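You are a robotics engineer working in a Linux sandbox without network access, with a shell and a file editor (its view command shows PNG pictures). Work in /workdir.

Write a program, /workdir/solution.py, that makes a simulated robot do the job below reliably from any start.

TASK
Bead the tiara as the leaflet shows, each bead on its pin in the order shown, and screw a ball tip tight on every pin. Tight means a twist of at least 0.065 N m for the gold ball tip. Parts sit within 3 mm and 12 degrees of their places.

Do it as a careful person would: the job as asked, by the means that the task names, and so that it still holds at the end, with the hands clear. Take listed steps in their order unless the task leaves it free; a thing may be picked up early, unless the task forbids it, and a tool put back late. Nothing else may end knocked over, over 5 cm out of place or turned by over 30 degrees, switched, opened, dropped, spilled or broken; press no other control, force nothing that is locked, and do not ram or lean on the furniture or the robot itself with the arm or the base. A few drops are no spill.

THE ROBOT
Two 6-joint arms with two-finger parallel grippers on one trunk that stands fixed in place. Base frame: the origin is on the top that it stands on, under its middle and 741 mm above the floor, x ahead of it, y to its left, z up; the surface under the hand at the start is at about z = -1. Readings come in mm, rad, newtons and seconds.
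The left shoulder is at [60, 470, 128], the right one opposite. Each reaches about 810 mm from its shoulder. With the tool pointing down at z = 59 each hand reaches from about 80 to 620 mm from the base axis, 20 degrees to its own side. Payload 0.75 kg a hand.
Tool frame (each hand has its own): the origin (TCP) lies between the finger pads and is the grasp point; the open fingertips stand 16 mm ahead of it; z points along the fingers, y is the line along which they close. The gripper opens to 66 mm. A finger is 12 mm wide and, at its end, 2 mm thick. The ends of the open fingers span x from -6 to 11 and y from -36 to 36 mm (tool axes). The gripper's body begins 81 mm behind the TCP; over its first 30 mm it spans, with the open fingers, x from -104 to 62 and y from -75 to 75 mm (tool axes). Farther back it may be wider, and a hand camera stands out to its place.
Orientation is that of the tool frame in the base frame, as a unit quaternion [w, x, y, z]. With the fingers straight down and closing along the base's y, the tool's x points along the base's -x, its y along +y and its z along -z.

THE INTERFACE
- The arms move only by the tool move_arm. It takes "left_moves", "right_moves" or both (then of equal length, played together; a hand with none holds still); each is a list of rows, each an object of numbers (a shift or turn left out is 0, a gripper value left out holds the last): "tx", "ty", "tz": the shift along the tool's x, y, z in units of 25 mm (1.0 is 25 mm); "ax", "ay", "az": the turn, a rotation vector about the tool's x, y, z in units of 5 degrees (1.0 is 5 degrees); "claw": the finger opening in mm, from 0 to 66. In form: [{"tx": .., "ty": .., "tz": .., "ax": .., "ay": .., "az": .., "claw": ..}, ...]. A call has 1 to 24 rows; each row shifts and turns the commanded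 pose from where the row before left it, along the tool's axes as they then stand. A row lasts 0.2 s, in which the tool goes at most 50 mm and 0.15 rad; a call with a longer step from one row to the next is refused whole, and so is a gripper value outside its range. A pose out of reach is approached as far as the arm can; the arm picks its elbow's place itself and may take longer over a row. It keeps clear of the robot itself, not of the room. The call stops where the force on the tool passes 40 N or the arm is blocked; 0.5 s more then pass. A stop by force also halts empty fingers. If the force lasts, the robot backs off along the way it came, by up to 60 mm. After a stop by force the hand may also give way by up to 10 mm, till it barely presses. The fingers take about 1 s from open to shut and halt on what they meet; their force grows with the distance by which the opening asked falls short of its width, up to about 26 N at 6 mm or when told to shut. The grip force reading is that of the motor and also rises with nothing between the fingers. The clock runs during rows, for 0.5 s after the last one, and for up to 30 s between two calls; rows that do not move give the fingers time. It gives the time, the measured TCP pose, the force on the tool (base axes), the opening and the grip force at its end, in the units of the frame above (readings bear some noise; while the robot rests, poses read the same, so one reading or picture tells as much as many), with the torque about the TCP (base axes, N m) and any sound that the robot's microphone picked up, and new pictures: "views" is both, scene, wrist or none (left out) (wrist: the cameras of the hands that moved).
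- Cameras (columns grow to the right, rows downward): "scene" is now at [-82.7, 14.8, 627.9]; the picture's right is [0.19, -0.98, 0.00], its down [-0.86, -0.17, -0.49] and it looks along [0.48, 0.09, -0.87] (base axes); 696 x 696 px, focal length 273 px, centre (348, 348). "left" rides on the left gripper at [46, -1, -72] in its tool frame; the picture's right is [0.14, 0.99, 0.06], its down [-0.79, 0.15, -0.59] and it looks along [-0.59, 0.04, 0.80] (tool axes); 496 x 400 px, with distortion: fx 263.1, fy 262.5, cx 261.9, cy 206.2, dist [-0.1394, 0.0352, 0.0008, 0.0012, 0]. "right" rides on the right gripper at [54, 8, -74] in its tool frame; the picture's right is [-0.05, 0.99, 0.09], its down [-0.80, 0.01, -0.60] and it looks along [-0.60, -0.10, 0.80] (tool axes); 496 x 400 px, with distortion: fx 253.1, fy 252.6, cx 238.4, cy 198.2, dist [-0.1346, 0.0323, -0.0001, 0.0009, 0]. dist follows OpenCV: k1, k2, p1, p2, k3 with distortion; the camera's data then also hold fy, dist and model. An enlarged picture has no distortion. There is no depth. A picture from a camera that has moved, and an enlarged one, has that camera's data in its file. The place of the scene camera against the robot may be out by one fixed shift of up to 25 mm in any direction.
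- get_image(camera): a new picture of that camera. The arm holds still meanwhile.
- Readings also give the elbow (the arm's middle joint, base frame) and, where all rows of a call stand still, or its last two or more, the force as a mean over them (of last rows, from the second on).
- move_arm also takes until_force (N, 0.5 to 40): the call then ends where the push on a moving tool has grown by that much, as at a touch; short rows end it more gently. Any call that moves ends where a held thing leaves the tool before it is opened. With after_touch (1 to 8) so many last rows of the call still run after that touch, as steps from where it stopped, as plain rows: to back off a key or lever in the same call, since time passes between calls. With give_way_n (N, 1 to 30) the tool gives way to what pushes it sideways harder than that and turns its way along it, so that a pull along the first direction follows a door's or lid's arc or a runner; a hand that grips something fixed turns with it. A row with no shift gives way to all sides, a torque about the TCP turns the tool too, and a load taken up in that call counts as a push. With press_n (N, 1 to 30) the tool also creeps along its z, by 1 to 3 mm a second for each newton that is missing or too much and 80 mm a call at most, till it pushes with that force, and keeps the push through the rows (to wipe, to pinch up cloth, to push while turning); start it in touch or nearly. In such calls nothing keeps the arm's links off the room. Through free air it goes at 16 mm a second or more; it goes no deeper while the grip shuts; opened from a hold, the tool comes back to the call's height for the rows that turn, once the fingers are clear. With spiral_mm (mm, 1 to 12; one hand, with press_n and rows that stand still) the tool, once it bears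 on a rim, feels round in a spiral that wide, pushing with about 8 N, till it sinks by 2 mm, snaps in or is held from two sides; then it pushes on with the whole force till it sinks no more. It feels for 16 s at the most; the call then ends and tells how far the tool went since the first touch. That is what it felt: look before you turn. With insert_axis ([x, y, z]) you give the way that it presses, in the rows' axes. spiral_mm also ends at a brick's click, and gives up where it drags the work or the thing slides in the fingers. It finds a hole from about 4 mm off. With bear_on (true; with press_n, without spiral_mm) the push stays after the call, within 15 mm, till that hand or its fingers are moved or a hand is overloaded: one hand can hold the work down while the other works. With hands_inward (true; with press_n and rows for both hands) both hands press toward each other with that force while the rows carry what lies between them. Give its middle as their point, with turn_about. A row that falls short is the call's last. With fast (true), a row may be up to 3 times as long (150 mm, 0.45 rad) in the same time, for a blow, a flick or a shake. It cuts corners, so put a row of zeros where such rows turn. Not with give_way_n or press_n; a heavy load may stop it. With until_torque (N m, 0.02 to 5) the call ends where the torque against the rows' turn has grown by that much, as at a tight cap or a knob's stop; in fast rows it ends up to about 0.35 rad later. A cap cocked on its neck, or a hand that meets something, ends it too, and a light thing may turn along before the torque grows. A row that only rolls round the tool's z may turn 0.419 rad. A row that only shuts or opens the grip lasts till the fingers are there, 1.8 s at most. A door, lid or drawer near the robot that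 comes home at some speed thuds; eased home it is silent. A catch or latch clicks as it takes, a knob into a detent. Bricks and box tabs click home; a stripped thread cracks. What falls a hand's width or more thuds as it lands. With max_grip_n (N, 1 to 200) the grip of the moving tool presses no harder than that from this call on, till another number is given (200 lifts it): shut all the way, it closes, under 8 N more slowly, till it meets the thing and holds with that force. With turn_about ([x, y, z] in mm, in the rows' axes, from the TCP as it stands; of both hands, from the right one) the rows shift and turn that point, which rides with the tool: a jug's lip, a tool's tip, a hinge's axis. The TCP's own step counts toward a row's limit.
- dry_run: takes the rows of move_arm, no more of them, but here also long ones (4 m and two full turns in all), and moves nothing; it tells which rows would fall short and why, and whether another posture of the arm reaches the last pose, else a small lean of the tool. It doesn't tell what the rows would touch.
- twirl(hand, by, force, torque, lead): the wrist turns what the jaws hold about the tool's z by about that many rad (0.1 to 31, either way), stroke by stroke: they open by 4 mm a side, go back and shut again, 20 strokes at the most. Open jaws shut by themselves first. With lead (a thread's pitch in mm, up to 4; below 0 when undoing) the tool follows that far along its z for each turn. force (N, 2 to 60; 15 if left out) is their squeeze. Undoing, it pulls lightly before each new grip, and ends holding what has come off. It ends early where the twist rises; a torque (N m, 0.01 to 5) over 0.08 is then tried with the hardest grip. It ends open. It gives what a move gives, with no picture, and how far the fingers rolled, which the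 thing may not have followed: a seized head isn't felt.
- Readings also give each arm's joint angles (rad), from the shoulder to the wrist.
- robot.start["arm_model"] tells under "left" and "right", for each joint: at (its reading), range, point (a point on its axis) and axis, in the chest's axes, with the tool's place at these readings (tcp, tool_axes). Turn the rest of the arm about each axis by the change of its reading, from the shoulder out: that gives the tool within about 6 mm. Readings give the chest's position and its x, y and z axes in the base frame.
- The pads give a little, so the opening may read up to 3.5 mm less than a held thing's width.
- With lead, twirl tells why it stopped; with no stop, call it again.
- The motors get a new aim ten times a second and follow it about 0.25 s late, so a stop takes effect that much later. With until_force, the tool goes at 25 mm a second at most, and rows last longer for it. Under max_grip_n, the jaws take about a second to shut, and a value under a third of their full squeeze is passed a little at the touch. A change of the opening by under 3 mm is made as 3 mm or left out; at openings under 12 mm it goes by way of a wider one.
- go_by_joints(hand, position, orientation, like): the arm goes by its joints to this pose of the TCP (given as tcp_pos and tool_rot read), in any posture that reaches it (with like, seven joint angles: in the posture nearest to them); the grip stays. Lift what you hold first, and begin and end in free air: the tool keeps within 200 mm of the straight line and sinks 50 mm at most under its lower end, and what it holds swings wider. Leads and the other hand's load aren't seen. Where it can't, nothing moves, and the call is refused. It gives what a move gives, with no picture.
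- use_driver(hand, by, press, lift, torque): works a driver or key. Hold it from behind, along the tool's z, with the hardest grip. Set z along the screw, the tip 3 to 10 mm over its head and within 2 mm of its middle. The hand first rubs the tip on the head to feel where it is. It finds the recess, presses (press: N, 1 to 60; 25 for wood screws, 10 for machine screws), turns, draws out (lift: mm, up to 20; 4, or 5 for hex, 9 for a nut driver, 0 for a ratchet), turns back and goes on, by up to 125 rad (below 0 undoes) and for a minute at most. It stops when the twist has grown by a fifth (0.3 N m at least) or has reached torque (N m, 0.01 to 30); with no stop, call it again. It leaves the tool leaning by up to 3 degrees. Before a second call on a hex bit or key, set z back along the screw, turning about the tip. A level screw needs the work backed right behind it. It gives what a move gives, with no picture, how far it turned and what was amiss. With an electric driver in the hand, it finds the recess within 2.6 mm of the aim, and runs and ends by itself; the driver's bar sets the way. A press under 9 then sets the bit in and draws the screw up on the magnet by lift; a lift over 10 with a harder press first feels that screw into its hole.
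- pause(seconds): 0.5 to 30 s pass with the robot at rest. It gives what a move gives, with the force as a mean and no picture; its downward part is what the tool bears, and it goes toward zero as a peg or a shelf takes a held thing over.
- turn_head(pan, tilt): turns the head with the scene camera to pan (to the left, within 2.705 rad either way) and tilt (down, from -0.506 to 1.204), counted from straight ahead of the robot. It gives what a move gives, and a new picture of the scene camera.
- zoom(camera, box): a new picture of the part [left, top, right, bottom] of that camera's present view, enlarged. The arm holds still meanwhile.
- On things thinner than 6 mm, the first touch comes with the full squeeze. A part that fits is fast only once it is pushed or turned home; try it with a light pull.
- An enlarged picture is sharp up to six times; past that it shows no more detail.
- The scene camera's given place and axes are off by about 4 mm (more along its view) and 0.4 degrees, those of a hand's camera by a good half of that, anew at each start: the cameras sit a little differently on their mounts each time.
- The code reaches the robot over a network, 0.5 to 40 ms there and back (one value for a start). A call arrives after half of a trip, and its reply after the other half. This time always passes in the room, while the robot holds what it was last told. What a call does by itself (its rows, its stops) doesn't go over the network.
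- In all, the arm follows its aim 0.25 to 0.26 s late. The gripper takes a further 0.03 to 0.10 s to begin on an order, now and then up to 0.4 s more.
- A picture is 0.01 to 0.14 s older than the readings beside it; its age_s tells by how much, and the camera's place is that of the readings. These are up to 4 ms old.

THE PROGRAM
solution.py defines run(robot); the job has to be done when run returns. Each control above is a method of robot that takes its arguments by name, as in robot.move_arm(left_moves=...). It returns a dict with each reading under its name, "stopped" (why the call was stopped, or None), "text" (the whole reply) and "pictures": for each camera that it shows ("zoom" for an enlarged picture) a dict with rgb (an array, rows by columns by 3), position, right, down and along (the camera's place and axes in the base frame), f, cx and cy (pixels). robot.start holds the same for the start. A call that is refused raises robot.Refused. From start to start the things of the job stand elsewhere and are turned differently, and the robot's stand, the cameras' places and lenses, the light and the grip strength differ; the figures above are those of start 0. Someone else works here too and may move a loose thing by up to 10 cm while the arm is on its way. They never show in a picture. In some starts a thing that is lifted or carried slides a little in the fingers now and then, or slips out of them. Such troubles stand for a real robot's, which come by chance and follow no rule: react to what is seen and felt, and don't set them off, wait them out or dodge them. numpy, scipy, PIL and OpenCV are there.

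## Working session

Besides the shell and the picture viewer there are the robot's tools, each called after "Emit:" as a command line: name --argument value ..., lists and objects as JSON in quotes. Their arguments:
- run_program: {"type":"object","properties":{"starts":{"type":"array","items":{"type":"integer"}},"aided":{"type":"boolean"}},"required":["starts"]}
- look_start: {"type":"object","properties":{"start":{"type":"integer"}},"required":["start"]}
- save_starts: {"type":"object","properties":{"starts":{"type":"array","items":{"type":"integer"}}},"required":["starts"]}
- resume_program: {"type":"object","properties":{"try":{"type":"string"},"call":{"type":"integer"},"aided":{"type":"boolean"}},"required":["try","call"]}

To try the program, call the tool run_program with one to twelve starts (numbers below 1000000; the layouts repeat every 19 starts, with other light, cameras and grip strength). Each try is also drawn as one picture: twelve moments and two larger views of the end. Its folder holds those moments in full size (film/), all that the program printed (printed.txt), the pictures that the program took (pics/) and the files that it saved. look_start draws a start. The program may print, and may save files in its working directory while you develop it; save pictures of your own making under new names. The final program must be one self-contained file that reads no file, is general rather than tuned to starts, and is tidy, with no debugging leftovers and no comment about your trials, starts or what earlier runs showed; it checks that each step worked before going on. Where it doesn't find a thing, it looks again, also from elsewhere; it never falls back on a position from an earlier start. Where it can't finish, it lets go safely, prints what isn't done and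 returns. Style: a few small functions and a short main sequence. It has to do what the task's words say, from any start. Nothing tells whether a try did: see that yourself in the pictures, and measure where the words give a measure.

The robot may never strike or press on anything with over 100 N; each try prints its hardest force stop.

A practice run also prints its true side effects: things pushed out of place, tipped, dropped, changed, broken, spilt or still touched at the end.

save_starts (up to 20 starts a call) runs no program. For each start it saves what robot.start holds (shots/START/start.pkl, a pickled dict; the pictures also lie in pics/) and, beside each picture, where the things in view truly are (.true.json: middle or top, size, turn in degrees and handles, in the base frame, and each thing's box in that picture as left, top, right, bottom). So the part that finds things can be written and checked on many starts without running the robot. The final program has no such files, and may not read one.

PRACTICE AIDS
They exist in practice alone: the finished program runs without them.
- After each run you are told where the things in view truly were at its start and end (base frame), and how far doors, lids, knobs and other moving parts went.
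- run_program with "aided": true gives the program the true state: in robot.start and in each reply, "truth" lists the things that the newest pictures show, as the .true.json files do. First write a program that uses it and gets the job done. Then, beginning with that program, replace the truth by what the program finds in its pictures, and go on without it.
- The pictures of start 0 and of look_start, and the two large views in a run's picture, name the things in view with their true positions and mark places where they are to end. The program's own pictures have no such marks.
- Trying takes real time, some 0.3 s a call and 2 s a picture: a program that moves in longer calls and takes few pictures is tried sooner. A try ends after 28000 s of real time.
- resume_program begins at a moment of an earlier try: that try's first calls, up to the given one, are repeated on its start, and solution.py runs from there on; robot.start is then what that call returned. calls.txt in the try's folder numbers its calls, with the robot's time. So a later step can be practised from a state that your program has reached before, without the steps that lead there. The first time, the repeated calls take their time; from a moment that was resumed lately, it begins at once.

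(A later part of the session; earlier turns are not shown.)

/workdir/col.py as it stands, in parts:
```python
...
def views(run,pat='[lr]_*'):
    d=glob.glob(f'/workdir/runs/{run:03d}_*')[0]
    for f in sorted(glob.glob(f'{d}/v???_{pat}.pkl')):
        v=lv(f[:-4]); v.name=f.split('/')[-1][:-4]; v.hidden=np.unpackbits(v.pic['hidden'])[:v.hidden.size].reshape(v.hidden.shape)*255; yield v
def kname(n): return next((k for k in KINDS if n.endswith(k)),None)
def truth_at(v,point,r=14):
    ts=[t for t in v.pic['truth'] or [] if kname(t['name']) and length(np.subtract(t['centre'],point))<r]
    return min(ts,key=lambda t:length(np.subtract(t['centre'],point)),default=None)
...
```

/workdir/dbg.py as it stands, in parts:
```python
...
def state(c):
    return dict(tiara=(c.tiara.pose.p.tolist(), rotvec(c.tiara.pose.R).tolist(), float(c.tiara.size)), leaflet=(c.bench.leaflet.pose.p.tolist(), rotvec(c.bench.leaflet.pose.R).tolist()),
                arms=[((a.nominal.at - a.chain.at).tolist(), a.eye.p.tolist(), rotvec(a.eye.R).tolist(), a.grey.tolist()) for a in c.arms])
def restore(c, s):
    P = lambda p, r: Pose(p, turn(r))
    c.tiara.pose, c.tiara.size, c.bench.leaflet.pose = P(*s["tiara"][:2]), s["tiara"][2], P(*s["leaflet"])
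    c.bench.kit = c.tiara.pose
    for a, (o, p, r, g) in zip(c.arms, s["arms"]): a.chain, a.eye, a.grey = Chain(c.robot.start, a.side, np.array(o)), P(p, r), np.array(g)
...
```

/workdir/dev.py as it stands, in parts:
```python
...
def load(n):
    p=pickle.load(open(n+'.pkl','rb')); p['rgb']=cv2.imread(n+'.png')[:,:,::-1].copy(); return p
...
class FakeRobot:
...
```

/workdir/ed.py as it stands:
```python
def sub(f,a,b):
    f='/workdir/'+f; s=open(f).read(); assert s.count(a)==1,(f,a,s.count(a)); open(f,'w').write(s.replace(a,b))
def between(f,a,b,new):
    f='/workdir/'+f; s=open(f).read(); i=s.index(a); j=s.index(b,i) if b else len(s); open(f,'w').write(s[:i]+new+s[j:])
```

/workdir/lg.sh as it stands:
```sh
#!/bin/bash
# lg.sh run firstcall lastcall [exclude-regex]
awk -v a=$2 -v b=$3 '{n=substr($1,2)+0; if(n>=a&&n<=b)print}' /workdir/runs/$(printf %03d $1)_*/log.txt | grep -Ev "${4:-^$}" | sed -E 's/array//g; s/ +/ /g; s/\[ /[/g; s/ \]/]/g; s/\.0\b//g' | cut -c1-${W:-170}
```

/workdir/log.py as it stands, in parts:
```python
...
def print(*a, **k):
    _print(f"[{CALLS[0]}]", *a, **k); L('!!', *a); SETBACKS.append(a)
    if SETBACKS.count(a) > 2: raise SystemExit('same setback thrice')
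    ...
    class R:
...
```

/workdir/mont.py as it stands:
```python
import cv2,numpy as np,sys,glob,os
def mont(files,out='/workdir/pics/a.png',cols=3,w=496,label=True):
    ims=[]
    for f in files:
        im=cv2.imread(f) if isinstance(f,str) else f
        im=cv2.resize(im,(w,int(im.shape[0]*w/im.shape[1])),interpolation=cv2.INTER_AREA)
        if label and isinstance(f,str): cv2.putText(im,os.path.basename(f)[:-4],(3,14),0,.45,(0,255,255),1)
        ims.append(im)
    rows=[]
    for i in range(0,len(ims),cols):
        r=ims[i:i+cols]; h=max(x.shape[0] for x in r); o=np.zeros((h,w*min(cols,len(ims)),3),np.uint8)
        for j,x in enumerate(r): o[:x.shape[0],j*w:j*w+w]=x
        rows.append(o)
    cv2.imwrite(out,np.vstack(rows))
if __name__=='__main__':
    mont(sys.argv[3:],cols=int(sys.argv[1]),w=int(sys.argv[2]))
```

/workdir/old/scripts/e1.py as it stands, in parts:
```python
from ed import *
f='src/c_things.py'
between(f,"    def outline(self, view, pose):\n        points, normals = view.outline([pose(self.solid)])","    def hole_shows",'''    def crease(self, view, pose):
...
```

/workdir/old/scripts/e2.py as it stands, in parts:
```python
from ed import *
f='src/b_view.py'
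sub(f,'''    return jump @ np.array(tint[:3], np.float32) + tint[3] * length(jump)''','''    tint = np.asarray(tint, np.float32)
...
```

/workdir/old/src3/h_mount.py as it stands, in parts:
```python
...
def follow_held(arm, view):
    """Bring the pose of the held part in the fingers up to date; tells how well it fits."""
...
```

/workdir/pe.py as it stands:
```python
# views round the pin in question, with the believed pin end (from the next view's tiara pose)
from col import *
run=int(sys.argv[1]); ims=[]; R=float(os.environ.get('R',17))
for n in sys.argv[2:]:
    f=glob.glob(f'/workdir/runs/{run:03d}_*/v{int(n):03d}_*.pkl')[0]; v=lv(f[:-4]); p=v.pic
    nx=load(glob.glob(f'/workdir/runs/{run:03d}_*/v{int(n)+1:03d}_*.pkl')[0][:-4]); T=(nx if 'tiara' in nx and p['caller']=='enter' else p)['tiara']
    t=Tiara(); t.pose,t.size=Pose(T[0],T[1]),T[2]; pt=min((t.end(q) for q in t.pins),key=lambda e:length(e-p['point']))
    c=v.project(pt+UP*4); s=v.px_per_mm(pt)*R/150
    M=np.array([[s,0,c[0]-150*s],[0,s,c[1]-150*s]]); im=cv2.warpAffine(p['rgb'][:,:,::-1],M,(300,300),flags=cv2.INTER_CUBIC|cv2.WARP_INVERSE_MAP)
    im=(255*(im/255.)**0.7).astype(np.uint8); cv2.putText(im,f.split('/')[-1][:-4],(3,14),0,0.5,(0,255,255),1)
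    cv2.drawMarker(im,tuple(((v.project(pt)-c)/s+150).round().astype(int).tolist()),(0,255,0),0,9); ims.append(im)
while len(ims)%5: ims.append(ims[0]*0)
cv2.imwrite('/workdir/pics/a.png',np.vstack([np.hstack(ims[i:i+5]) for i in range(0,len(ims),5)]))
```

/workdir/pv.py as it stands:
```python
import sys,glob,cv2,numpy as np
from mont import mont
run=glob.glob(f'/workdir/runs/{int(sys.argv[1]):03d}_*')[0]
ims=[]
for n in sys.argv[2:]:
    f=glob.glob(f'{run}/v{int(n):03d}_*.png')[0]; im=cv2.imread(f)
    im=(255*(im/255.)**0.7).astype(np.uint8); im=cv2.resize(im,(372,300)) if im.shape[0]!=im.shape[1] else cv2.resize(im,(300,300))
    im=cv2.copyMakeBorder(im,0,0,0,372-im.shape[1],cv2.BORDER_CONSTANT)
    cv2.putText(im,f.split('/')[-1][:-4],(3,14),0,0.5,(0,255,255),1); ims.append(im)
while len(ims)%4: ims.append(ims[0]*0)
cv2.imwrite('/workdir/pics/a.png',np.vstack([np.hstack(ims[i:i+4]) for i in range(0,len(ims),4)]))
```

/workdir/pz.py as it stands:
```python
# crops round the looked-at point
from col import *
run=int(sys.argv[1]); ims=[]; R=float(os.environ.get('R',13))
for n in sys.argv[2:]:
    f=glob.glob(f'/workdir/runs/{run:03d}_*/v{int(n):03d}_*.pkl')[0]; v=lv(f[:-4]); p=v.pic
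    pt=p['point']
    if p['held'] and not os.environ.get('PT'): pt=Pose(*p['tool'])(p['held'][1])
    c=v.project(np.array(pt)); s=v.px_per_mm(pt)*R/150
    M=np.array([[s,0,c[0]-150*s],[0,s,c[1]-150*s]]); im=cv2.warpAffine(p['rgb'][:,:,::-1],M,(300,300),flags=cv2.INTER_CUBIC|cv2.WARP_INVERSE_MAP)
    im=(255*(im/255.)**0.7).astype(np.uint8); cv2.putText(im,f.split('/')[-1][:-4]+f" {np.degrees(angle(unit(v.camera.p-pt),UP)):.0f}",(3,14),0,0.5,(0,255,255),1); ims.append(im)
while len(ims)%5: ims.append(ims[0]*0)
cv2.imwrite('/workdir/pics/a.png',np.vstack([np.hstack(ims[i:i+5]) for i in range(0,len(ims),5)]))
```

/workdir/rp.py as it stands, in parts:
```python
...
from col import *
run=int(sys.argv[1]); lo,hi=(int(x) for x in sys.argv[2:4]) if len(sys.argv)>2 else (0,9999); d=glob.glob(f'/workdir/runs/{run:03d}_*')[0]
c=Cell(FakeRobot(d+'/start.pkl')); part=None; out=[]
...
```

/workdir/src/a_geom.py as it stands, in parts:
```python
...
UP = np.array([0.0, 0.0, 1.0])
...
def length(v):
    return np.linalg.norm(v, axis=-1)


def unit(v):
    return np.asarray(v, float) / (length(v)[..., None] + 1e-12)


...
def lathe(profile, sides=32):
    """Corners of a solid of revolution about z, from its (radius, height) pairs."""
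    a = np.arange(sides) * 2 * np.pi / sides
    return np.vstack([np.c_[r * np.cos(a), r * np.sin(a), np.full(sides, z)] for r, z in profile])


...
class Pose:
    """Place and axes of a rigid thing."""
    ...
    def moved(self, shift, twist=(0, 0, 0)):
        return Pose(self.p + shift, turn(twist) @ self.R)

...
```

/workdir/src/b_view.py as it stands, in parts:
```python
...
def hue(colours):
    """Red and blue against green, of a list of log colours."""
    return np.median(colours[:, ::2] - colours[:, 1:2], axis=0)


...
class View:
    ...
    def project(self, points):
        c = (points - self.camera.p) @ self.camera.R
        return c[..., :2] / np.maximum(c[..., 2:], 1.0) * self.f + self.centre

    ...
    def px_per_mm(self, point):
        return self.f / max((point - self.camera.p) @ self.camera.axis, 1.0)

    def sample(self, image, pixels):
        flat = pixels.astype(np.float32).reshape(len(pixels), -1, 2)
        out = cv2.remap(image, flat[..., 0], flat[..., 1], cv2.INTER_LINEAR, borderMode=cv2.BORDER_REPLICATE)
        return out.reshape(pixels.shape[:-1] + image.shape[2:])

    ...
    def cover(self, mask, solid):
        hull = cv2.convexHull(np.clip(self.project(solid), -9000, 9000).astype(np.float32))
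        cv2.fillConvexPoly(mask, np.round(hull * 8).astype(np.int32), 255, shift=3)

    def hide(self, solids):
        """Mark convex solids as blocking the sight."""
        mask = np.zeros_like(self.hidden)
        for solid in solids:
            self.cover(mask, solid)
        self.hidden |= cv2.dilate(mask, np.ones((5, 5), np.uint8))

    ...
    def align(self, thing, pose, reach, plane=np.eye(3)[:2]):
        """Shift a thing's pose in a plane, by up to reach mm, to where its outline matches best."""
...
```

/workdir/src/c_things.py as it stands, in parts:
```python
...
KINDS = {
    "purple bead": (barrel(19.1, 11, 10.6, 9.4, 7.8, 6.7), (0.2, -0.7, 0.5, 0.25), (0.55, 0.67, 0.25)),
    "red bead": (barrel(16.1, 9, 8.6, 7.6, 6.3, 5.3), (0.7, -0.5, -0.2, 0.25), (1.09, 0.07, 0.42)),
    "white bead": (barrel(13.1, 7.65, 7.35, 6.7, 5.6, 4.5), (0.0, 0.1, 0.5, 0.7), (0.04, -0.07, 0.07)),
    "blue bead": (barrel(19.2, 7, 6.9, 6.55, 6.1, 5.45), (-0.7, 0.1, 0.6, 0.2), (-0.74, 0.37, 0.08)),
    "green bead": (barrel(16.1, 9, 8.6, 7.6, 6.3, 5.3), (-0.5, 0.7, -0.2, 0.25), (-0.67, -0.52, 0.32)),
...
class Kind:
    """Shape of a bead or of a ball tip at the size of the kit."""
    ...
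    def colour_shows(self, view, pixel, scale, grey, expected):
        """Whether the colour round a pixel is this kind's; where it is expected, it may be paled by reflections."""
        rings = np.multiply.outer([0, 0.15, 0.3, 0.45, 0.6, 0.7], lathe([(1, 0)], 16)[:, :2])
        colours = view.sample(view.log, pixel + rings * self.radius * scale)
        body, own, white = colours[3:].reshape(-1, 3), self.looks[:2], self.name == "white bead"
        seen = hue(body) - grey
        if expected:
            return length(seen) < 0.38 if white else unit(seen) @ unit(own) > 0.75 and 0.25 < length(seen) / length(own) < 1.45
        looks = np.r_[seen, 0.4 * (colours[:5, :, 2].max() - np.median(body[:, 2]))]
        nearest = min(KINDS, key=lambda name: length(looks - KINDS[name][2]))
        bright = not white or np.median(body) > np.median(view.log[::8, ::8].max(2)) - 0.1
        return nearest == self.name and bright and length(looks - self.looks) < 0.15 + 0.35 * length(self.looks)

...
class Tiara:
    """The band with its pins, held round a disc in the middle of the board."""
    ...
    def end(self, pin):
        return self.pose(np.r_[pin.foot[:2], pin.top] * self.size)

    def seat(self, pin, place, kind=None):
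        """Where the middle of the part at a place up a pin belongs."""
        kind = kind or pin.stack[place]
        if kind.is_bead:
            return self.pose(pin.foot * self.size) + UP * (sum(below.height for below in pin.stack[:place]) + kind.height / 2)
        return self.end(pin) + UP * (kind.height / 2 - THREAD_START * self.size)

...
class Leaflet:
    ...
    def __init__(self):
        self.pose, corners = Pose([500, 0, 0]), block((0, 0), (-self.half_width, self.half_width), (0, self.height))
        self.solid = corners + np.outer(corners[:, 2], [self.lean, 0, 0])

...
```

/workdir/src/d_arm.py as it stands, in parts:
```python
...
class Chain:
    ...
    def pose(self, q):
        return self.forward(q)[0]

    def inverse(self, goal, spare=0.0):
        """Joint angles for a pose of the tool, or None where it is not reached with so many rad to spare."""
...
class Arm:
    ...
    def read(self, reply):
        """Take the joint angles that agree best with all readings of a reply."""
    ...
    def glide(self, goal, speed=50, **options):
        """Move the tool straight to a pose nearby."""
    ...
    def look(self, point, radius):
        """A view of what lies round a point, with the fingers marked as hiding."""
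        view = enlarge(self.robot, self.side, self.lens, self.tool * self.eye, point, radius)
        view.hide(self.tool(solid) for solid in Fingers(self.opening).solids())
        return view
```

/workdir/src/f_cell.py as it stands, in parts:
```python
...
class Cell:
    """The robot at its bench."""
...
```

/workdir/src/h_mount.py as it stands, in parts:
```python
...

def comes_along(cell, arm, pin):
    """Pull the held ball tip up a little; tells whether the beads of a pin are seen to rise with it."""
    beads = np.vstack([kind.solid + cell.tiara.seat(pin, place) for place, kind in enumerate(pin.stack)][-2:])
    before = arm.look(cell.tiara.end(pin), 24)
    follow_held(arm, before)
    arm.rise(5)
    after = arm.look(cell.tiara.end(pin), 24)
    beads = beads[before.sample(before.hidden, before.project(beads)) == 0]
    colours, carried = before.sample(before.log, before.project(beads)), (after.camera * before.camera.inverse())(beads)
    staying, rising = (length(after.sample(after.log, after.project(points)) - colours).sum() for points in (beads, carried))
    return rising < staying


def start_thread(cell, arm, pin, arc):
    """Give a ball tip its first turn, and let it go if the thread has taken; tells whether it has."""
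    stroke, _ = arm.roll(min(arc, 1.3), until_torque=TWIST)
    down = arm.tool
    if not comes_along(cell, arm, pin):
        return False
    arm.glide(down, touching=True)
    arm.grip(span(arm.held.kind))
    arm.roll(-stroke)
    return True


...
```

Emit:
run_program --starts '[7,0]' --aided true

```text
start 7: the program crashed; ended at 425 s after 215 calls; force stops 0; side effects: none; picture: runs/027_start7/film.png
truly, at the start (base frame, mm): large purple bead middle [182.0, 174.0, 10.0], turned -50.0 degrees; white bead middle [304.0, 219.0, 7.0], turned 25.0 degrees; red bead middle [86.0, 156.0, -2.0], turned 174.0 degrees; long blue bead middle [123.0, -19.0, 7.0], turned -68.0 degrees; red bead middle [305.0, -222.0, 8.0], turned 36.0 degrees; white bead middle [16.0, 97.0, -3.0], turned 42.0 degrees; red bead middle [81.0, -124.0, -2.0], turned -100.0 degrees; white bead middle [321.0, 272.0, 7.0], turned 10.0 degrees; long blue bead middle [335.0, 134.0, -3.0], turned 68.0 degrees; long blue bead middle [285.0, 245.0, 7.0], turned -31.0 degrees; gold ball tip middle [322.0, -90.0, 8.0], turned -22.0 degrees; gold ball tip middle [169.0, -262.0, -2.0], turned -89.0 degrees; gold ball tip middle [181.0, -74.0, 8.0], turned 30.0 degrees; gold ball tip middle [254.0, -243.0, -2.0], turned 115.0 degrees; gold ball tip middle [288.0, 178.0, 8.0], turned 75.0 degrees; tiara leaflet middle [465.0, 18.0, 123.0], turned -86.0 degrees
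truly, at the end (base frame, mm): large purple bead middle [174.0, 32.0, 27.0], turned -53.0 degrees; white bead middle [304.0, 219.0, 7.0], turned 25.0 degrees; red bead middle [184.0, 68.0, 26.0], turned -111.0 degrees; long blue bead middle [237.0, 40.0, 22.0], turned -23.0 degrees; red bead middle [186.0, -3.0, 26.0], turned 62.0 degrees; white bead middle [16.0, 97.0, -3.0], turned 42.0 degrees; red bead middle [81.0, -124.0, -2.0], turned -100.0 degrees; white bead middle [321.0, 272.0, 7.0], turned 10.0 degrees; long blue bead middle [335.0, 134.0, -3.0], turned 68.0 degrees; long blue bead middle [213.0, 92.0, 27.0], turned -25.0 degrees; gold ball tip middle [322.0, -90.0, 8.0], turned -22.0 degrees; gold ball tip middle [169.0, -262.0, -2.0], turned -89.0 degrees; gold ball tip middle [181.0, -74.0, 8.0], turned 30.0 degrees; gold ball tip middle [254.0, -243.0, -2.0], turned 115.0 degrees; gold ball tip middle [288.0, 178.0, 8.0], turned 75.0 degrees; tiara band middle [222.0, 33.0, 43.0], turned -89.0 degrees
[187] blue bead for the right outer pin: the blue bead is not where it was seen
[201] blue bead for the right outer pin: the blue bead is not where it was seen
[215] blue bead for the right outer pin: the blue bead is not where it was seen
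same setback thrice

start 0: the program crashed; ended at 1251 s after 773 calls; force stops 1, the hardest at 44 N; side effects: bt tip is still touched; picture: runs/027_start0/film.png
truly, at the start (base frame, mm): large purple bead middle [419.0, -142.0, 20.0], turned -102.0 degrees; white bead middle [57.0, 62.0, 6.0], turned 97.0 degrees; red bead middle [259.0, -202.0, 18.0], turned -107.0 degrees; long blue bead middle [401.0, 284.0, 17.0], turned -77.0 degrees; red bead middle [230.0, 42.0, 18.0], turned -126.0 degrees; white bead middle [327.0, 133.0, 17.0], turned -171.0 degrees; red bead middle [298.0, -212.0, 18.0], turned -147.0 degrees; white bead middle [205.0, 304.0, 17.0], turned -139.0 degrees; long blue bead middle [207.0, -105.0, 5.0], turned -49.0 degrees; long blue bead middle [182.0, 106.0, 6.0], turned -7.0 degrees; gold ball tip middle [304.0, -175.0, 18.0], turned -179.0 degrees; gold ball tip middle [466.0, -72.0, 18.0], turned 76.0 degrees; gold ball tip middle [417.0, -26.0, 18.0], turned -106.0 degrees; gold ball tip middle [463.0, -128.0, 18.0], turned 53.0 degrees; gold ball tip middle [432.0, 249.0, 18.0], turned -116.0 degrees; tiara band middle [342.0, 43.0, 56.0], turned -84.0 degrees
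truly, at the end (base frame, mm): large purple bead middle [269.0, 5.0, 40.0], turned -2.0 degrees; long blue bead middle [290.0, 79.0, 50.0], turned 114.0 degrees; white bead middle [292.0, -29.0, 52.0], turned -41.0 degrees; long blue bead middle [265.0, 0.0, 88.0], turned -133.0 degrees; gold ball tip middle [290.0, -30.0, 66.0], turned -100.0 degrees; gold ball tip middle [322.0, 106.0, 78.0], turned 117.0 degrees; gold ball tip middle [289.0, 77.0, 70.0], turned 164.0 degrees; gold ball tip middle [328.0, -44.0, 58.0], turned 69.0 degrees; gold ball tip middle [266.0, 43.0, 72.0], turned 41.0 degrees; tiara bead board middle [333.0, 43.0, 11.0], turned -84.0 degrees; tiara band middle [317.0, 19.0, 64.0], turned -72.0 degrees; green bead middle [233.0, 273.0, 18.0], turned -84.0 degrees; tiara leaflet middle [599.0, 65.0, 132.0], turned -81.0 degrees; yellow bead middle [341.0, -196.0, 17.0], turned -84.0 degrees
[670] ball tip for the left outer pin: the left outer pin is not where it was
[674] ball tip for the left outer pin: the left arm was stopped in row 5 (left hand): the force on the tool passed its limit at 44 N (the readings are from after the stop); the commanded pose is now the measured one
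[743] ball tip for the left outer pin: the left outer pin is not where it was
[773] ball tip for the left outer pin: the left outer pin is not where it was
same setback thrice
```

```bash
cd /workdir; W=140 ./lg.sh 27 140 201 "survey"; echo; W=140 ./lg.sh 28 0 675 "learn|plan|take|stroke|survey|top \(|slide True|tiara 0.[5-9]|held"
```

```text
[141 v43 256s] learn red 0.72 [295.1 -212.9 18.3] lean 0 az 0 lead 0.45 true[2.9 0.9 -0.3] tilt 0 yaw -147
[141 v43 257s] plan right tilt 0 phi 0 open 27 direct 
[143 v44 262s] learn red 0.68 [294.9 -213. 18.3] lean 0 az 0 lead 0.85 true[3.1 1. -0.3] tilt 0 yaw -147
[147 v44 268s] take True (([2.3, 0. , 8.]), 17.2, 26.4)
[149 v45 272s] held 0.89 [2.7 -0.2 7.9] moved [0.4 -0.2 -0.1] lean 1 az 141 true[0.8 1.3 -0.7] tilt 1 yaw -11
[149 v45 272s] tiara 0.68 moved [-0.4 0. -0.] -0.2 true[0.1 0.9 -0.5] tilt 0 yaw -84
[154 v45 278s] enter 0 misses [-0.2 -1. 0.3] [0. -0.5 -0.4] [0.6 0.7 0.6] F [-0.3, 0.9, 1.6]
[156 v45 282s] slide True [0.6 0.8 -0.9] [0.5 1.2 1.3] F [-0.9, -0.3, 2.5]
[158 v46 284s] top (([0.8, 1.8, 0.]), 'in tool', ([1.7, -0.4, 9.9])) 0.57 true[2.2 1.9 0.1] tilt 0 yaw -11
[159 v46 286s] STEP blue bead right outer
[161 v47 289s] learn blue 0.64 [205.3 -103.6 3.9] lean 72 az 32 lead 0.22 true[1.7 -1.4 1.1] tilt 90 yaw -49
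[163 v48 292s] learn blue 0.81 [204.6 -104.7 5.4] lean 90 az 40 lead 0.51 true[2.4 -0.3 -0.4] tilt 90 yaw -49
[163 v48 294s] plan right tilt 24 phi -66 open 23 stage 
[166 v49 302s] learn blue 0.68 [204.2 -104.7 5.9] lean 91 az 40 lead 0.89 true[2.8 -0.3 -0.9] tilt 90 yaw -49
[170 v49 306s] take True (([3.3, -0. , 11.3]), 12.1, 26.1)
[172 v50 312s] held 0.97 [3.2 -0.3 11.4] moved [-0.1 -0.3 0.1] lean 7 az 138 true[0.8 1.7 1.] tilt 172 yaw -68
[176 v50 317s] set down [351.7 21.3 33.3] lean 7 az 142
[178 v51 320s] learn blue 0.76 [351. 20.7 33.] lean 0 az 0 lead 0.53 true[1. 1.3 -0.] tilt 180 yaw -62
[180 v52 323s] learn blue 0.77 [350.6 20.6 32.6] lean 0 az 0 lead 1.32 true[1.4 1.4 0.4] tilt 180 yaw -62
[180 v52 324s] plan left tilt 6 phi 6 open 23 direct 
[183 v53 331s] learn blue 0.65 [350.9 21. 32.6] lean 0 az 0 lead 1.98 true[1.1 1. 0.4] tilt 180 yaw -62
[187 v53 338s] take True (([2.7, 0. , 8.1]), 12.8, 25.8)
[190 v54 346s] held 0.58 [2.9 -0.1 7.] moved [0.2 -0.1 -1.] lean 1 az 131 true[1.8 0.5 -0.8] tilt 179 yaw 57
[190 v54 346s] tiara 0.63 moved [0.4 0. -0.] -0.2 true[-0.3 1.8 -0.5] tilt 0 yaw -84
[195 v54 355s] enter 0 misses [0.1 -1. 0.4] [-1.4 0.1 -1.] [-1.1 -0.6 1.6] F [0.8, -0.8, 1.3]
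[197 v54 359s] slide True [-1.2 -0.5 0.] [-1. -0.7 1.2] F [0.2, 0, 1]
[199 v55 361s] top (([-1.4, -0.3, 0.]), 'in tool', ([2.2, 0. , 9.3])) 0.68 true[0.5 0.2 0.6] tilt 180 yaw 57
[200 v55 362s] STEP white bead right inner
[142 v43 265s] learn red 0.74 [303.2 -223.2 7.5] lean 0 az 0 lead 0.30 true[1.8 1.2 0.5] tilt 0 yaw 36
[144 v44 269s] learn red 0.70 [303.2 -223.7 7.6] lean 0 az 0 lead 0.74 true[1.8 1.7 0.4] tilt 0 yaw 36
[144 v44 270s] plan right tilt 0 phi 0 open 26 direct 
[146 v45 274s] learn red 0.65 [303.1 -223.4 7.7] lean 0 az 0 lead 0.95 true[1.9 1.4 0.3] tilt 0 yaw 36
[150 v45 279s] take True (([3.7, 0. , 9.9]), 15.4, 31.3)
[152 v46 282s] held 0.89 [3.9 -0.1 9.9] moved [0.2 -0.1 -0.] lean 1 az 131 true[3.2 1.1 -0.6] tilt 0 yaw 63
[152 v46 283s] tiara 0.56 moved [-0.6 0.1 -0.] 0.2 true[1.9 -0.2 -0.1] tilt 0 yaw -89
[157 v46 288s] enter 0 misses [1. 0.2 -0.5] [1.1 0.2 0.6] [0.4 -1.1 -0.8] F [-0.2, 0.1, 2.8]
[159 v46 292s] slide True [0.5 -0.6 -1.] [0.2 -0.3 -0.1] F [-0.2, -0.4, 4]
[161 v47 293s] top (([0.2, 0.4, 0.]), 'in tool', ([3. , -0.4, 10.7])) 0.51 true[3.4 0.4 1.1] tilt 0 yaw 62
[162 v47 295s] STEP blue bead right outer
[164 v48 297s] learn blue 0.66 [120.7 -21.3 6.1] lean 88 az 21 lead 0.27 true[2.3 0.3 0.9] tilt 90 yaw -69
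[166 v49 301s] learn blue 0.58 [120.7 -21.9 7.2] lean 90 az 21 lead 0.71 true[2.3 0.9 -0.2] tilt 90 yaw -69
[166 v49 303s] plan right tilt 18 phi -72 open 22 stage 
[169 v50 311s] learn blue 0.54 [120.6 -22.2 6.9] lean 90 az 21 lead 0.92 true[2.4 1.2 0.1] tilt 90 yaw -69
[173 v50 316s] take True (([2.5, -0. , 11.3]), 10.9, 31.2)
[175 v51 324s] held 0.95 [2.5 -0.2 11.5] moved [-0. -0.2 0.2] lean 15 az 135 true[3.6 1.7 1.2] tilt 164 yaw -22
[179 v51 329s] set down [231.1 40.8 20.2] lean 15 az 136
[183 v52 338s] learn blue 0.71 [234. 39.4 22.7] lean 0 az 0 lead 0.42 true[3. 0.6 -0.7] tilt 180 yaw -23
[185 v53 341s] learn blue 0.74 [234.1 38.5 21.5] lean 0 az 0 lead 1.22 true[2.9 1.5 0.5] tilt 180 yaw -23
[185 v53 342s] plan left tilt 0 phi 0 open 22 direct 
[187 v54 345s] NOT SEEN blue bead [234.07 38.5 21.54] true[2.9 1.5 0.5] tilt 180 yaw -23
[187 v54 345s] !! blue bead for the right outer pin: the blue bead is not where it was seen
[197 v62 364s] learn blue 0.79 [233.8 38.9 22.2] lean 0 az 0 lead 0.49 true[3.2 1.1 -0.2] tilt 180 yaw -23
[199 v63 367s] learn blue 0.75 [233.9 38.6 21.9] lean 0 az 0 lead 1.29 true[3.1 1.4 0.1] tilt 180 yaw -23
[199 v63 369s] plan left tilt 0 phi 0 open 22 direct 
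[201 v64 372s] NOT SEEN blue bead [233.91 38.59 21.88] true[3.1 1.4 0.1] tilt 180 yaw -23
[201 v64 372s] !! blue bead for the right outer pin: the blue bead is not where it was seen
awk: fatal: cannot open file `/workdir/runs/028_*/log.txt' for reading: No such file or directory
```

```bash
cd /workdir && ls runs | tail -4; cat > lg.sh <<'E'
#!/bin/bash
# lg.sh run[_startN] firstcall lastcall [exclude-regex]
awk -v a=$2 -v b=$3 '{n=substr($1,2)+0; if(n>=a&&n<=b)print}' $(python3 /workdir/rd.py $1)/log.txt | grep -Ev "${4:-^$}" | sed -E 's/array//g; s/ +/ /g; s/\[ /[/g; s/ \]/]/g; s/\.0\b//g; s/ [0-9]+s\]/]/' | cut -c1-${W:-150}
E
cat > rd.py <<'E'
import glob,sys
def rd(r):
    a=str(r).split('.'); return glob.glob(f"/workdir/runs/{int(a[0]):03d}_start{a[1] if a[1:] else '*'}")[0]
if __name__=='__main__': print(rd(sys.argv[1]))
E
python3 - <<'E'
import re
for f in ('col.py','pv.py','pz.py','pe.py','rp.py'):
    s=open(f).read()
    s=s.replace("glob.glob(f'/workdir/runs/{run:03d}_*')[0]","rd(run)").replace("glob.glob(f'/workdir/runs/{int(sys.argv[1]):03d}_*')[0]","rd(sys.argv[1])").replace("/workdir/runs/{run:03d}_*","{rd(run)}").replace("run=int(sys.argv[1])","run=sys.argv[1]")
    open(f,'w').write("from rd import rd\n"+s)
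E
./lg.sh 27.0 200 675 "learn|plan|take|stroke|survey|top \(|slide True|tiara 0.[5-9]|held"; python3 pv.py 27.7 52 53 54 64
```

```text
025_start1
026_start13
027_start0
027_start7
[200 v55] STEP white bead right inner
[204 v57] NO FIT 0.00
[204 v57] NOT SEEN white bead [326.68 133.7 19.59] true[0.3 -0.7 -2.6] tilt 0 yaw -171
[222 v61] enter 0 misses [0.2 0.5 0.4] [-0.3 0.3 0.1] [-1.3 -0.4 0.2] F [-0.3, -0.5, 1]
[227 v62] STEP white bead centre
[246 v66] enter 0 misses [-2. -1.7 0.2] [-1.3 -0.8 -1.2] [-0.2 -0.3 0.4] F [0.6, 0.1, 0.9]
[251 v67] STEP white bead left inner
[268 v71] enter 0 misses [-0. 0.3 0.3] [0.2 0.2 0.3] [0.9 0.1 0.5] F [0.5, -1.1, 2.7]
[273 v72] STEP red bead centre
[291 v76] enter 0 misses [-1. 0.6 0.] [-0.6 1.7 1.7] [0.1 0.6 1.] F [3.7, 7.6, 0.6]
[296 v77] STEP blue bead centre
[321 v83] enter 0 misses [0.3 -0.4 0.8] [0.2 -0.4 -0.7] [0.4 -0.4 0.2] F [0.2, -0.5, 1.7]
[326 v84] STEP ball tip left inner
[338 v88] thread True bead 0.50 th 0.56 moved [1. 0.2 0.] true[-0.1 2. -0.5] tilt 0 yaw -85
[343 v88] enter 0 misses [0.2 -0. 0.7] [0. 0.1 0.8] [0.5 -0.2 3.5] F [-1.3, 2.2, 13.6]
[347 v90] along True [-1. 0.5 1.8] F [1.3, -0.7, -3.8] true[-1.1 2. 1.5] tilt 0 yaw -85
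[350 v90] start True off [0.5 -0.3 0.8]
[435 v104] STEP ball tip right inner
[449 v108] thread True bead 0.54 th 0.81 moved [-1. 0.1 0.] true[-0.1 1.5 -0.5] tilt 0 yaw -88
[454 v108] enter 0 misses [-0.5 1.2 0.6] [-0.2 0.6 -0.2] [0.5 0.2 3.1] F [-0.8, 0.9, 11]
[458 v110] along True [0.6 -0. 3.8] F [0.8, 0.8, -4] true[-0.1 2.5 2.5] tilt 1 yaw -87
[461 v110] start True off [0.4 0.2 0.5]
[563 v128] STEP ball tip right outer
[575 v132] thread True bead 0.77 th 0.90 moved [-1.8 0.4 0.] true[-0.6 1.8 -0.5] tilt 0 yaw -87
[580 v132] enter 0 misses [-0.4 -0.5 0.1] [1. -0.3 0.2] [0.9 0.4 3.6] F [0.2, -1.4, 12.2]
[584 v134] along True [-0.7 0.5 3.4] F [1.9, 0.5, -2.2] true[-0.6 1.8 1.5] tilt 2 yaw -87
[587 v134] start True off [0.5 0.3 0.9]
[628 v140] STEP ball tip left outer
[644 v144] set down [351.2 20.5 31.3] lean 1 az -132
[658 v148] thread True bead 0.78 th 0.73 moved [-2.7 0.8 0.] true[-1.4 -0.6 -0.5] tilt 0 yaw -84
[663 v148] enter 0 misses [0.8 0.6 0.] [0.2 -0.1 -1.3] [0.7 -0.4 3.3] F [0, -0.2, 4.2]
[667 v150] along False [-1.1 -0.9 2.5] F [2.1, -1.7, -4.7] true[-1.4 -0.6 1.5] tilt 2 yaw -83
[667 v150] start False off [0.8 -0.3 0.6]
[670 v151] !! ball tip for the left outer pin: the left outer pin is not where it was
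[674 v152] reply: left joints allow a turn about the tool's z of: [4.363, -1.745] | stops so far: 1, the hardest at 44 N | stopped in row 5 (left hand
[674 v152] !! ball tip for the left outer pin: the left arm was stopped in row 5 (left hand): the force on the tool passed its limit at 44 N (the read
```

View /workdir/pics/a.png

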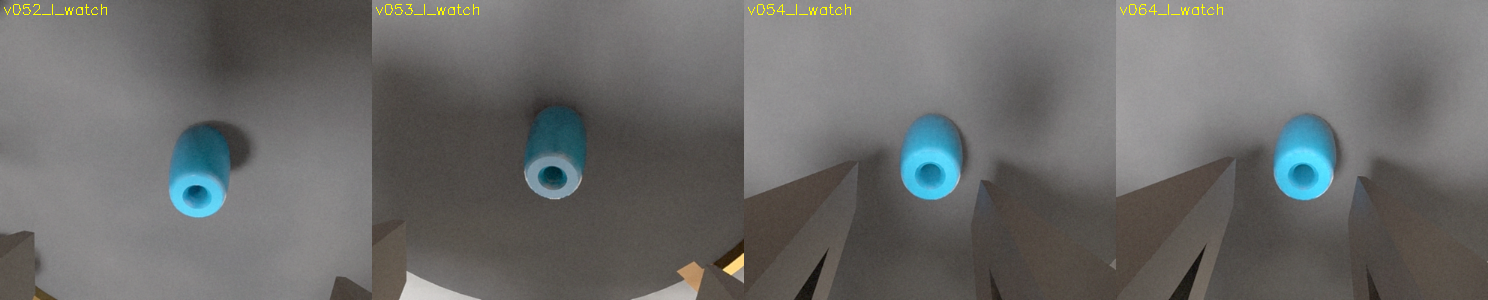

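```bash
cd /workdir && cat > t2.py <<'E'
from col import *
rings = np.multiply.outer([0, 0.15, 0.3, 0.45, 0.6, 0.7], lathe([(1, 0)], 16)[:, :2])
for run in ('23','24','25','27.0','27.7'):
  S={}
  for v in views(run):
    p=v.pic
    if p['caller'] not in('watch','sight_top'): continue
    t=truth_at(v,p['point'],6)
    if not t: continue
    k=Kind(kname(t['name']),p['tiara'][2]); pose=v.align(k,Pose(p['point']),4,v.camera.R.T[:2]); sc=v.px_per_mm(pose.p)
    seen=hue(v.sample(v.log,v.project(pose.p)+rings*k.radius*sc)[3:].reshape(-1,3))-p['grey']; own=k.looks[:2]
    S.setdefault(k.name,[]).append((unit(seen)@unit(own),length(seen)/length(own)) if k.name!='white bead' else (0,length(seen)))
  print(run,*[f"{n[:4]} cos>{np.min(s,0)[0]:.2f} len {np.min(s,0)[1]:.2f}-{np.max(s,0)[1]:.2f} |" for n,s in sorted(S.items())])
for run in ('25','27.0'):
  vs=list(views(run,'[lr]_comes_along'))
  for a,b in zip(vs[::2],vs[1::2]):
    p=a.pic; T=p['tiara']; ti=Tiara(); ti.pose,ti.size=Pose(T[0],T[1]),T[2]; K={n:Kind(n,T[2]) for n in KINDS}
    for pin,s in zip(ti.pins,T[3]): pin.stack=[K[n] for n in s]
    pin=min(ti.pins,key=lambda q:length(ti.end(q)-p['point'])); a.hide([(Pose(*p['tool'])*Pose(*b.pic['held'][1:]))(K['ball tip'].solid*1.05)])
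    beads=np.vstack([k.solid+ti.seat(pin,i) for i,k in enumerate(pin.stack)][-2:]); beads=beads[a.sample(a.hidden,a.project(beads))==0]
    col=a.sample(a.log,a.project(beads)); car=(b.camera*a.camera.inverse())(beads)
    print(a.name,(car-beads).mean(0),((b.project(car)-b.project(beads)).mean(0)/b.px_per_mm(beads[0])),[round(length(b.sample(b.log,b.project(beads+(car-beads)*t))-col).mean(),2) for t in (0,.25,.5,.75,1,1.25)],[(t['centre'],t['tilt']) for x in(a,b) for t in x.pic['truth'] if 'band' in t['name']])
E
python3 t2.py; python3 pv.py 27.0 149 150 151 57
```

```text
23 ball cos>1.00 len 0.88-0.98 | blue cos>0.91 len 0.31-1.08 | purp cos>0.92 len 0.51-0.79 | red  cos>0.87 len 0.62-0.95 | whit cos>0.00 len 0.14-0.27 |
24 ball cos>1.00 len 1.06-1.21 | blue cos>0.98 len 0.37-1.00 | purp cos>0.97 len 0.51-0.85 | red  cos>0.96 len 0.55-0.90 | whit cos>0.00 len 0.08-0.22 |
25 ball cos>1.00 len 1.03-1.17 |
27.0 ball cos>1.00 len 1.06-1.18 | blue cos>0.96 len 0.41-1.25 | purp cos>0.98 len 0.53-1.02 | red  cos>0.98 len 0.70-1.11 | whit cos>0.00 len 0.07-0.20 |
27.7 blue cos>0.97 len 0.49-1.50 | purp cos>0.98 len 0.61-0.93 | red  cos>0.98 len 0.66-1.07 |
v012_l_comes_along [0.18 1.02 2.56] [0.94 1.61] [np.float32(0.41), np.float32(0.36), np.float32(0.29), np.float32(0.17), np.float32(0.1), np.float32(0.18)] [([299.0, 100.0, 45.0], 0), ([299.0, 101.0, 47.0], 0)]
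v024_l_comes_along [0.1  0.48 2.96] [0.7 1.5] [np.float32(0.29), np.float32(0.23), np.float32(0.17), np.float32(0.1), np.float32(0.04), np.float32(0.11)] [([297.0, 104.0, 45.0], 0), ([297.0, 104.0, 48.0], 0)]
v040_l_comes_along [0.04 0.77 2.29] [0.41 1.35] [np.float32(0.26), np.float32(0.2), np.float32(0.15), np.float32(0.14), np.float32(0.15), np.float32(0.23)] [([297.0, 105.0, 45.0], 0), ([297.0, 105.0, 46.0], 1)]
v089_l_comes_along [-1.05  0.69  1.85] [-1.37  0.72] [np.float32(0.54), np.float32(0.44), np.float32(0.33), np.float32(0.2), np.float32(0.12), np.float32(0.14)] [([342.0, 43.0, 56.0], 0), ([341.0, 44.0, 58.0], 0)]
v109_r_comes_along [ 0.7  -0.11  3.79] [-0.95  1.8 ] [np.float32(0.42), np.float32(0.37), np.float32(0.31), np.float32(0.24), np.float32(0.26), np.float32(0.35)] [([341.0, 44.0, 56.0], 0), ([341.0, 45.0, 59.0], 1)]
v133_r_comes_along [-0.85  0.45  3.37] [0.34 2.2 ] [np.float32(0.46), np.float32(0.36), np.float32(0.23), np.float32(0.17), np.float32(0.2), np.float32(0.33)] [([343.0, 45.0, 56.0], 0), ([342.0, 45.0, 58.0], 2)]
v149_l_comes_along [-1.22 -0.8   2.46] [-0.38 -0.51] [np.float32(0.23), np.float32(0.23), np.float32(0.25), np.float32(0.27), np.float32(0.31), np.float32(0.33)] [([341.0, 43.0, 56.0], 0), ([340.0, 42.0, 58.0], 2)]
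```

View /workdir/pics/a.png

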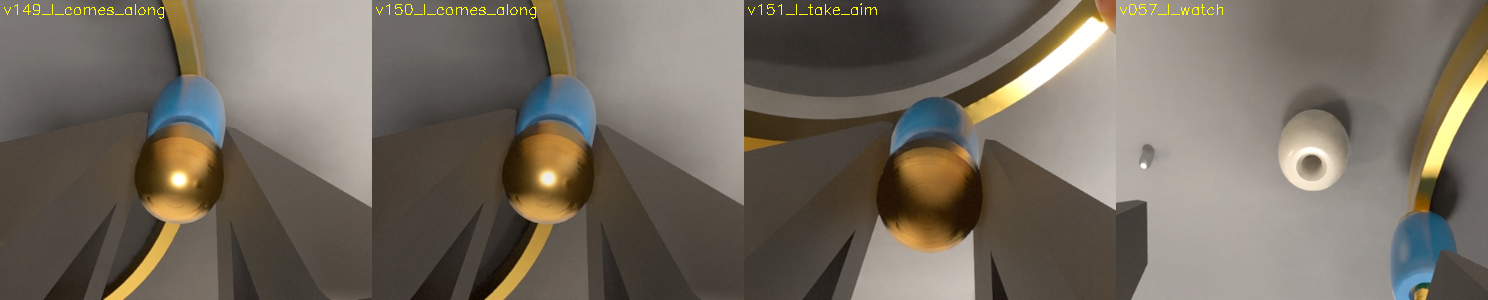

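```bash
cd /workdir && cat > e3.py <<'E'
from ed import *
between('src/h_mount.py','def comes_along','def start_thread','''def comes_along(cell, arm, pin):
    """Pull the held ball tip up a little; tells whether the beads of a pin are seen to rise with it."""
    down, before = arm.tool, arm.look(cell.tiara.end(pin), 24)
    follow_held(arm, before)
    beads = np.vstack([kind.solid + cell.tiara.seat(pin, place) for place, kind in enumerate(pin.stack)][-2:])
    beads = beads[before.sample(before.hidden, before.project(beads)) == 0]
    colours = before.sample(before.log, before.project(beads))
    for height, odds in ((6, 1.3), (9, 1.0)):
        arm.glide(down.moved(UP * height - 0.2 * height * down.R[:, 0]))
        after = arm.look(cell.tiara.end(pin), 24)
        carried = (after.camera * before.camera.inverse())(beads)
        if_left, if_carried = (length(after.sample(after.log, after.project(points)) - colours).sum() for points in (beads, carried))
        if if_left > odds * if_carried:
            return True
    return False


''')
sub('src/c_things.py','unit(seen) @ unit(own) > 0.75 and 0.25 < length(seen) / length(own) < 1.45','unit(seen) @ unit(own) > 0.75 and length(seen) > 0.22 * length(own)')
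sub('src/b_view.py','''        hull = cv2.convexHull(np.clip(self.project(solid), -9000, 9000).astype(np.float32))
        cv2.fillConvexPoly(mask, np.round(hull * 8).astype(np.int32), 255, shift=3)''','''        pixels = self.project(solid[(solid - self.camera.p) @ self.camera.axis > 10])
        if len(pixels) > 2:
            cv2.fillConvexPoly(mask, cv2.convexHull(np.round(np.clip(pixels, -30000, 30000) * 8).astype(np.int32)), 255, shift=3)''')
sub('src/c_things.py','(0, self.height))','(0, self.height), spacing=30)')
E
cat > t2.py <<'E'
from col import *
d=rd('27.0'); c=Cell(FakeRobot(d+'/start.pkl'))
exec(open('dbg.py').read().split('def state')[1].join(['def state','']).split('def resumed')[0])
restore(c,pickle.load(open(d+'/state.pkl','rb')))
for v in views('27.0','?_watch'):
    h=(v.hidden>0).mean(); v.hide([c.bench.leaflet.pose(c.bench.leaflet.solid)])
    if (v.hidden>0).mean()>h+.02: print(v.name,round((v.hidden>0).mean()-h,2),end=' ')
print()
E
python3 t2.py; python3 e3.py; python3 t2.py; ./lg.sh 27.0 350 630 "learn|plan|take|survey|top \(|slide True|tiara 0.[5-9]|held" | cut -c1-100
```

```text
v057_l_watch 0.59 v085_l_watch 0.05 v167_l_watch 0.59 v173_r_watch 0.02 v174_r_watch 0.04 
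v085_l_watch 0.05 v086_l_watch 0.03 v173_r_watch 0.02 
[350 v90] start True off [0.5 -0.3 0.8]
[355 v91] stroke 90/90 drift [-1.3 -0.1 -0.3] w 13 F [-3.9, 6.6, 1.9] T 0.01
[362 v92] stroke 89/90 drift [-0.2 0.9 -0.2] w 13 F [2, -3.7, 0] T 0.04
[368 v93] stroke 89/90 drift [-1.8 -0.2 0.2] w 12.8 F [-5.1, 4.8, 1.5] T 0.02
[374 v94] stroke 89/90 drift [-0.7 0.6 -0.2] w 13 F [1, -2.2, -0.6] T 0.06
[381 v95] stroke 90/90 drift [-1.3 1.1 -0.3] w 13 F [0, -0.7, 0] T 0.02
[387 v96] stroke 89/90 drift [-0.5 -0.7 0.] w 13 F [-3.7, 3.5, 0.1] T 0.04
[393 v97] stroke 90/90 drift [-1.7 0.7 -0.4] w 12.8 F [0.3, -2.2, 0.1] T 0.02
[400 v98] stroke 89/90 drift [-0.3 -0.3 -0.2] w 13 F [-3.9, 3.7, -0.1] T 0.01
[405 v99] stroke 89/90 drift [-0.4 -0.6 0.1] w 13 F [-3.6, 5, 1] T 0.03
[410 v100] stroke 89/90 drift [-1.8 0.1 0.1] w 13.2 F [-3.3, 3.6, 0.1] T 0.04
[415 v101] stroke 89/90 drift [-1.9 -0.2 -0.1] w 13.2 F [-4, 3.2, 0.5] T 0.02
[420 v102] stroke 90/90 drift [-0.8 -0.2 -0.2] w 13.2 F [-2.8, 3.9, 2.4] T 0.06
[425 v103] stroke 57/90 STOP drift [-2.3 -0.9 0.] w 13.2 F [0.1, -0.4, -0.5] T -0.07
[433 v104] stroke 13/90 STOP drift [-0.3 -0.1 -0.1] w 13.2 F [0.4, -0.1, -0.3] T -0.07
[435 v104] STEP ball tip right inner
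[449 v108] thread True bead 0.54 th 0.81 moved [-1. 0.1 0.] true[-0.1 1.5 -0.5] tilt 0 yaw -88
[454 v108] enter 0 misses [-0.5 1.2 0.6] [-0.2 0.6 -0.2] [0.5 0.2 3.1] F [-0.8, 0.9, 11]
[455 v108] stroke 74/74 drift [0.5 0.2 -0.2] w 13 F [0.2, 1.8, 7.1] T 0.03
[458 v110] along True [0.6 -0. 3.8] F [0.8, 0.8, -4] true[-0.1 2.5 2.5] tilt 1 yaw -87
[461 v110] start True off [0.4 0.2 0.5]
[468 v111] stroke 75/75 drift [0.5 0.9 1.1] w 13.2 F [2.1, 3.1, 0.7] T 0.02
[475 v112] stroke 74/75 drift [1.4 -0.5 0.] w 13 F [0.9, 0.7, -0.6] T -0.02
[482 v113] stroke 75/75 drift [0.8 0.5 -0.] w 13 F [-0.8, -2.5, 1.1] T 0.02
[487 v114] stroke 74/75 drift [0.1 0.2 -0.] w 13.2 F [-1.7, -2.8, 0.6] T 0
[492 v115] stroke 74/75 drift [0.1 0. -0.1] w 12.8 F [-1.4, -3.9, -0.6] T 0.01
[497 v116] stroke 75/75 drift [0.2 0. -0.1] w 13 F [-2.3, -5, 0.2] T 0.06
[502 v117] stroke 74/75 drift [0.3 0.3 -0.3] w 13.2 F [-0.3, -0.8, -0.2] T 0
[507 v118] stroke 74/75 drift [0.1 -0. -0.7] w 12.3 F [-0.3, -2.5, 0.6] T 0.02
[513 v119] stroke 74/75 drift [0.1 0.1 -0.2] w 13.2 F [3.7, 7, -0.3] T 0.02
[518 v120] stroke 74/75 drift [-0.1 -0.2 -0.1] w 13.2 F [1.7, 3.9, -0.6] T 0.02
[523 v121] stroke 74/75 drift [-0.1 -0.2 -0.1] w 12.8 F [0.9, 3.4, 0.8] T -0.01
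[528 v122] stroke 74/75 drift [-0.1 0.7 -0.1] w 13.2 F [3.1, 5.8, -0.1] T 0
[533 v123] stroke 74/75 drift [-0. -0.1 -0.1] w 13 F [1.2, 2.5, -0.5] T 0.01
[538 v124] stroke 75/75 drift [-0. -0. -0.2] w 12.8 F [2.2, 4.8, 0] T -0.01
[543 v125] stroke 74/75 drift [-0.2 -0.3 -0.2] w 13.2 F [-0.3, 0.9, 0] T 0.05
[548 v126] stroke 22/75 STOP drift [0.4 -1. 0.] w 12.8 F [-1.8, -4.6, -1.6] T -0.09
[553 v127] stroke 29/75 STOP drift [-1. 0.9 0.1] w 12.8 F [1.1, 0.9, 0.5] T -0.1
[561 v128] stroke 4/75 STOP drift [-0.3 0.1 -0.] w 13.2 F [-1.5, -3, 0.6] T -0.07
[563 v128] STEP ball tip right outer
[575 v132] thread True bead 0.77 th 0.90 moved [-1.8 0.4 0.] true[-0.6 1.8 -0.5] tilt 0 yaw -87
[580 v132] enter 0 misses [-0.4 -0.5 0.1] [1. -0.3 0.2] [0.9 0.4 3.6] F [0.2, -1.4, 12.2]
[581 v132] stroke 74/74 drift [0.4 1. -0.4] w 13.2 F [1.1, 1.5, 10.2] T -0.02
[584 v134] along True [-0.7 0.5 3.4] F [1.9, 0.5, -2.2] true[-0.6 1.8 1.5] tilt 2 yaw -87
[587 v134] start True off [0.5 0.3 0.9]
[594 v135] stroke 270/270 drift [0.2 -0.6 -0.6] w 13 F [-0.1, 1.6, 6.8] T 0.02
[601 v136] stroke 269/270 drift [0.4 -0.2 -0.4] w 13.2 F [-1.2, -4.2, 2.9] T 0.02
[606 v137] stroke 269/270 drift [-1.1 0.4 -0.7] w 13 F [-1.2, -3.4, 2.6] T 0.02
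[612 v138] stroke 270/270 drift [1.1 -0. 1.1] w 12.8 F [2.3, 3.2, -0.9] T 0.02
[618 v139] stroke 71/270 STOP drift [1.1 -1.7 0.2] w 12.8 F [0.1, -2.1, -1] T -0.07
[626 v140] stroke 6/270 STOP drift [1.4 -0.8 0.4] w 13.2 F [1.3, 1.5, -1.2] T -0.11
[628 v140] STEP ball tip left outer
```

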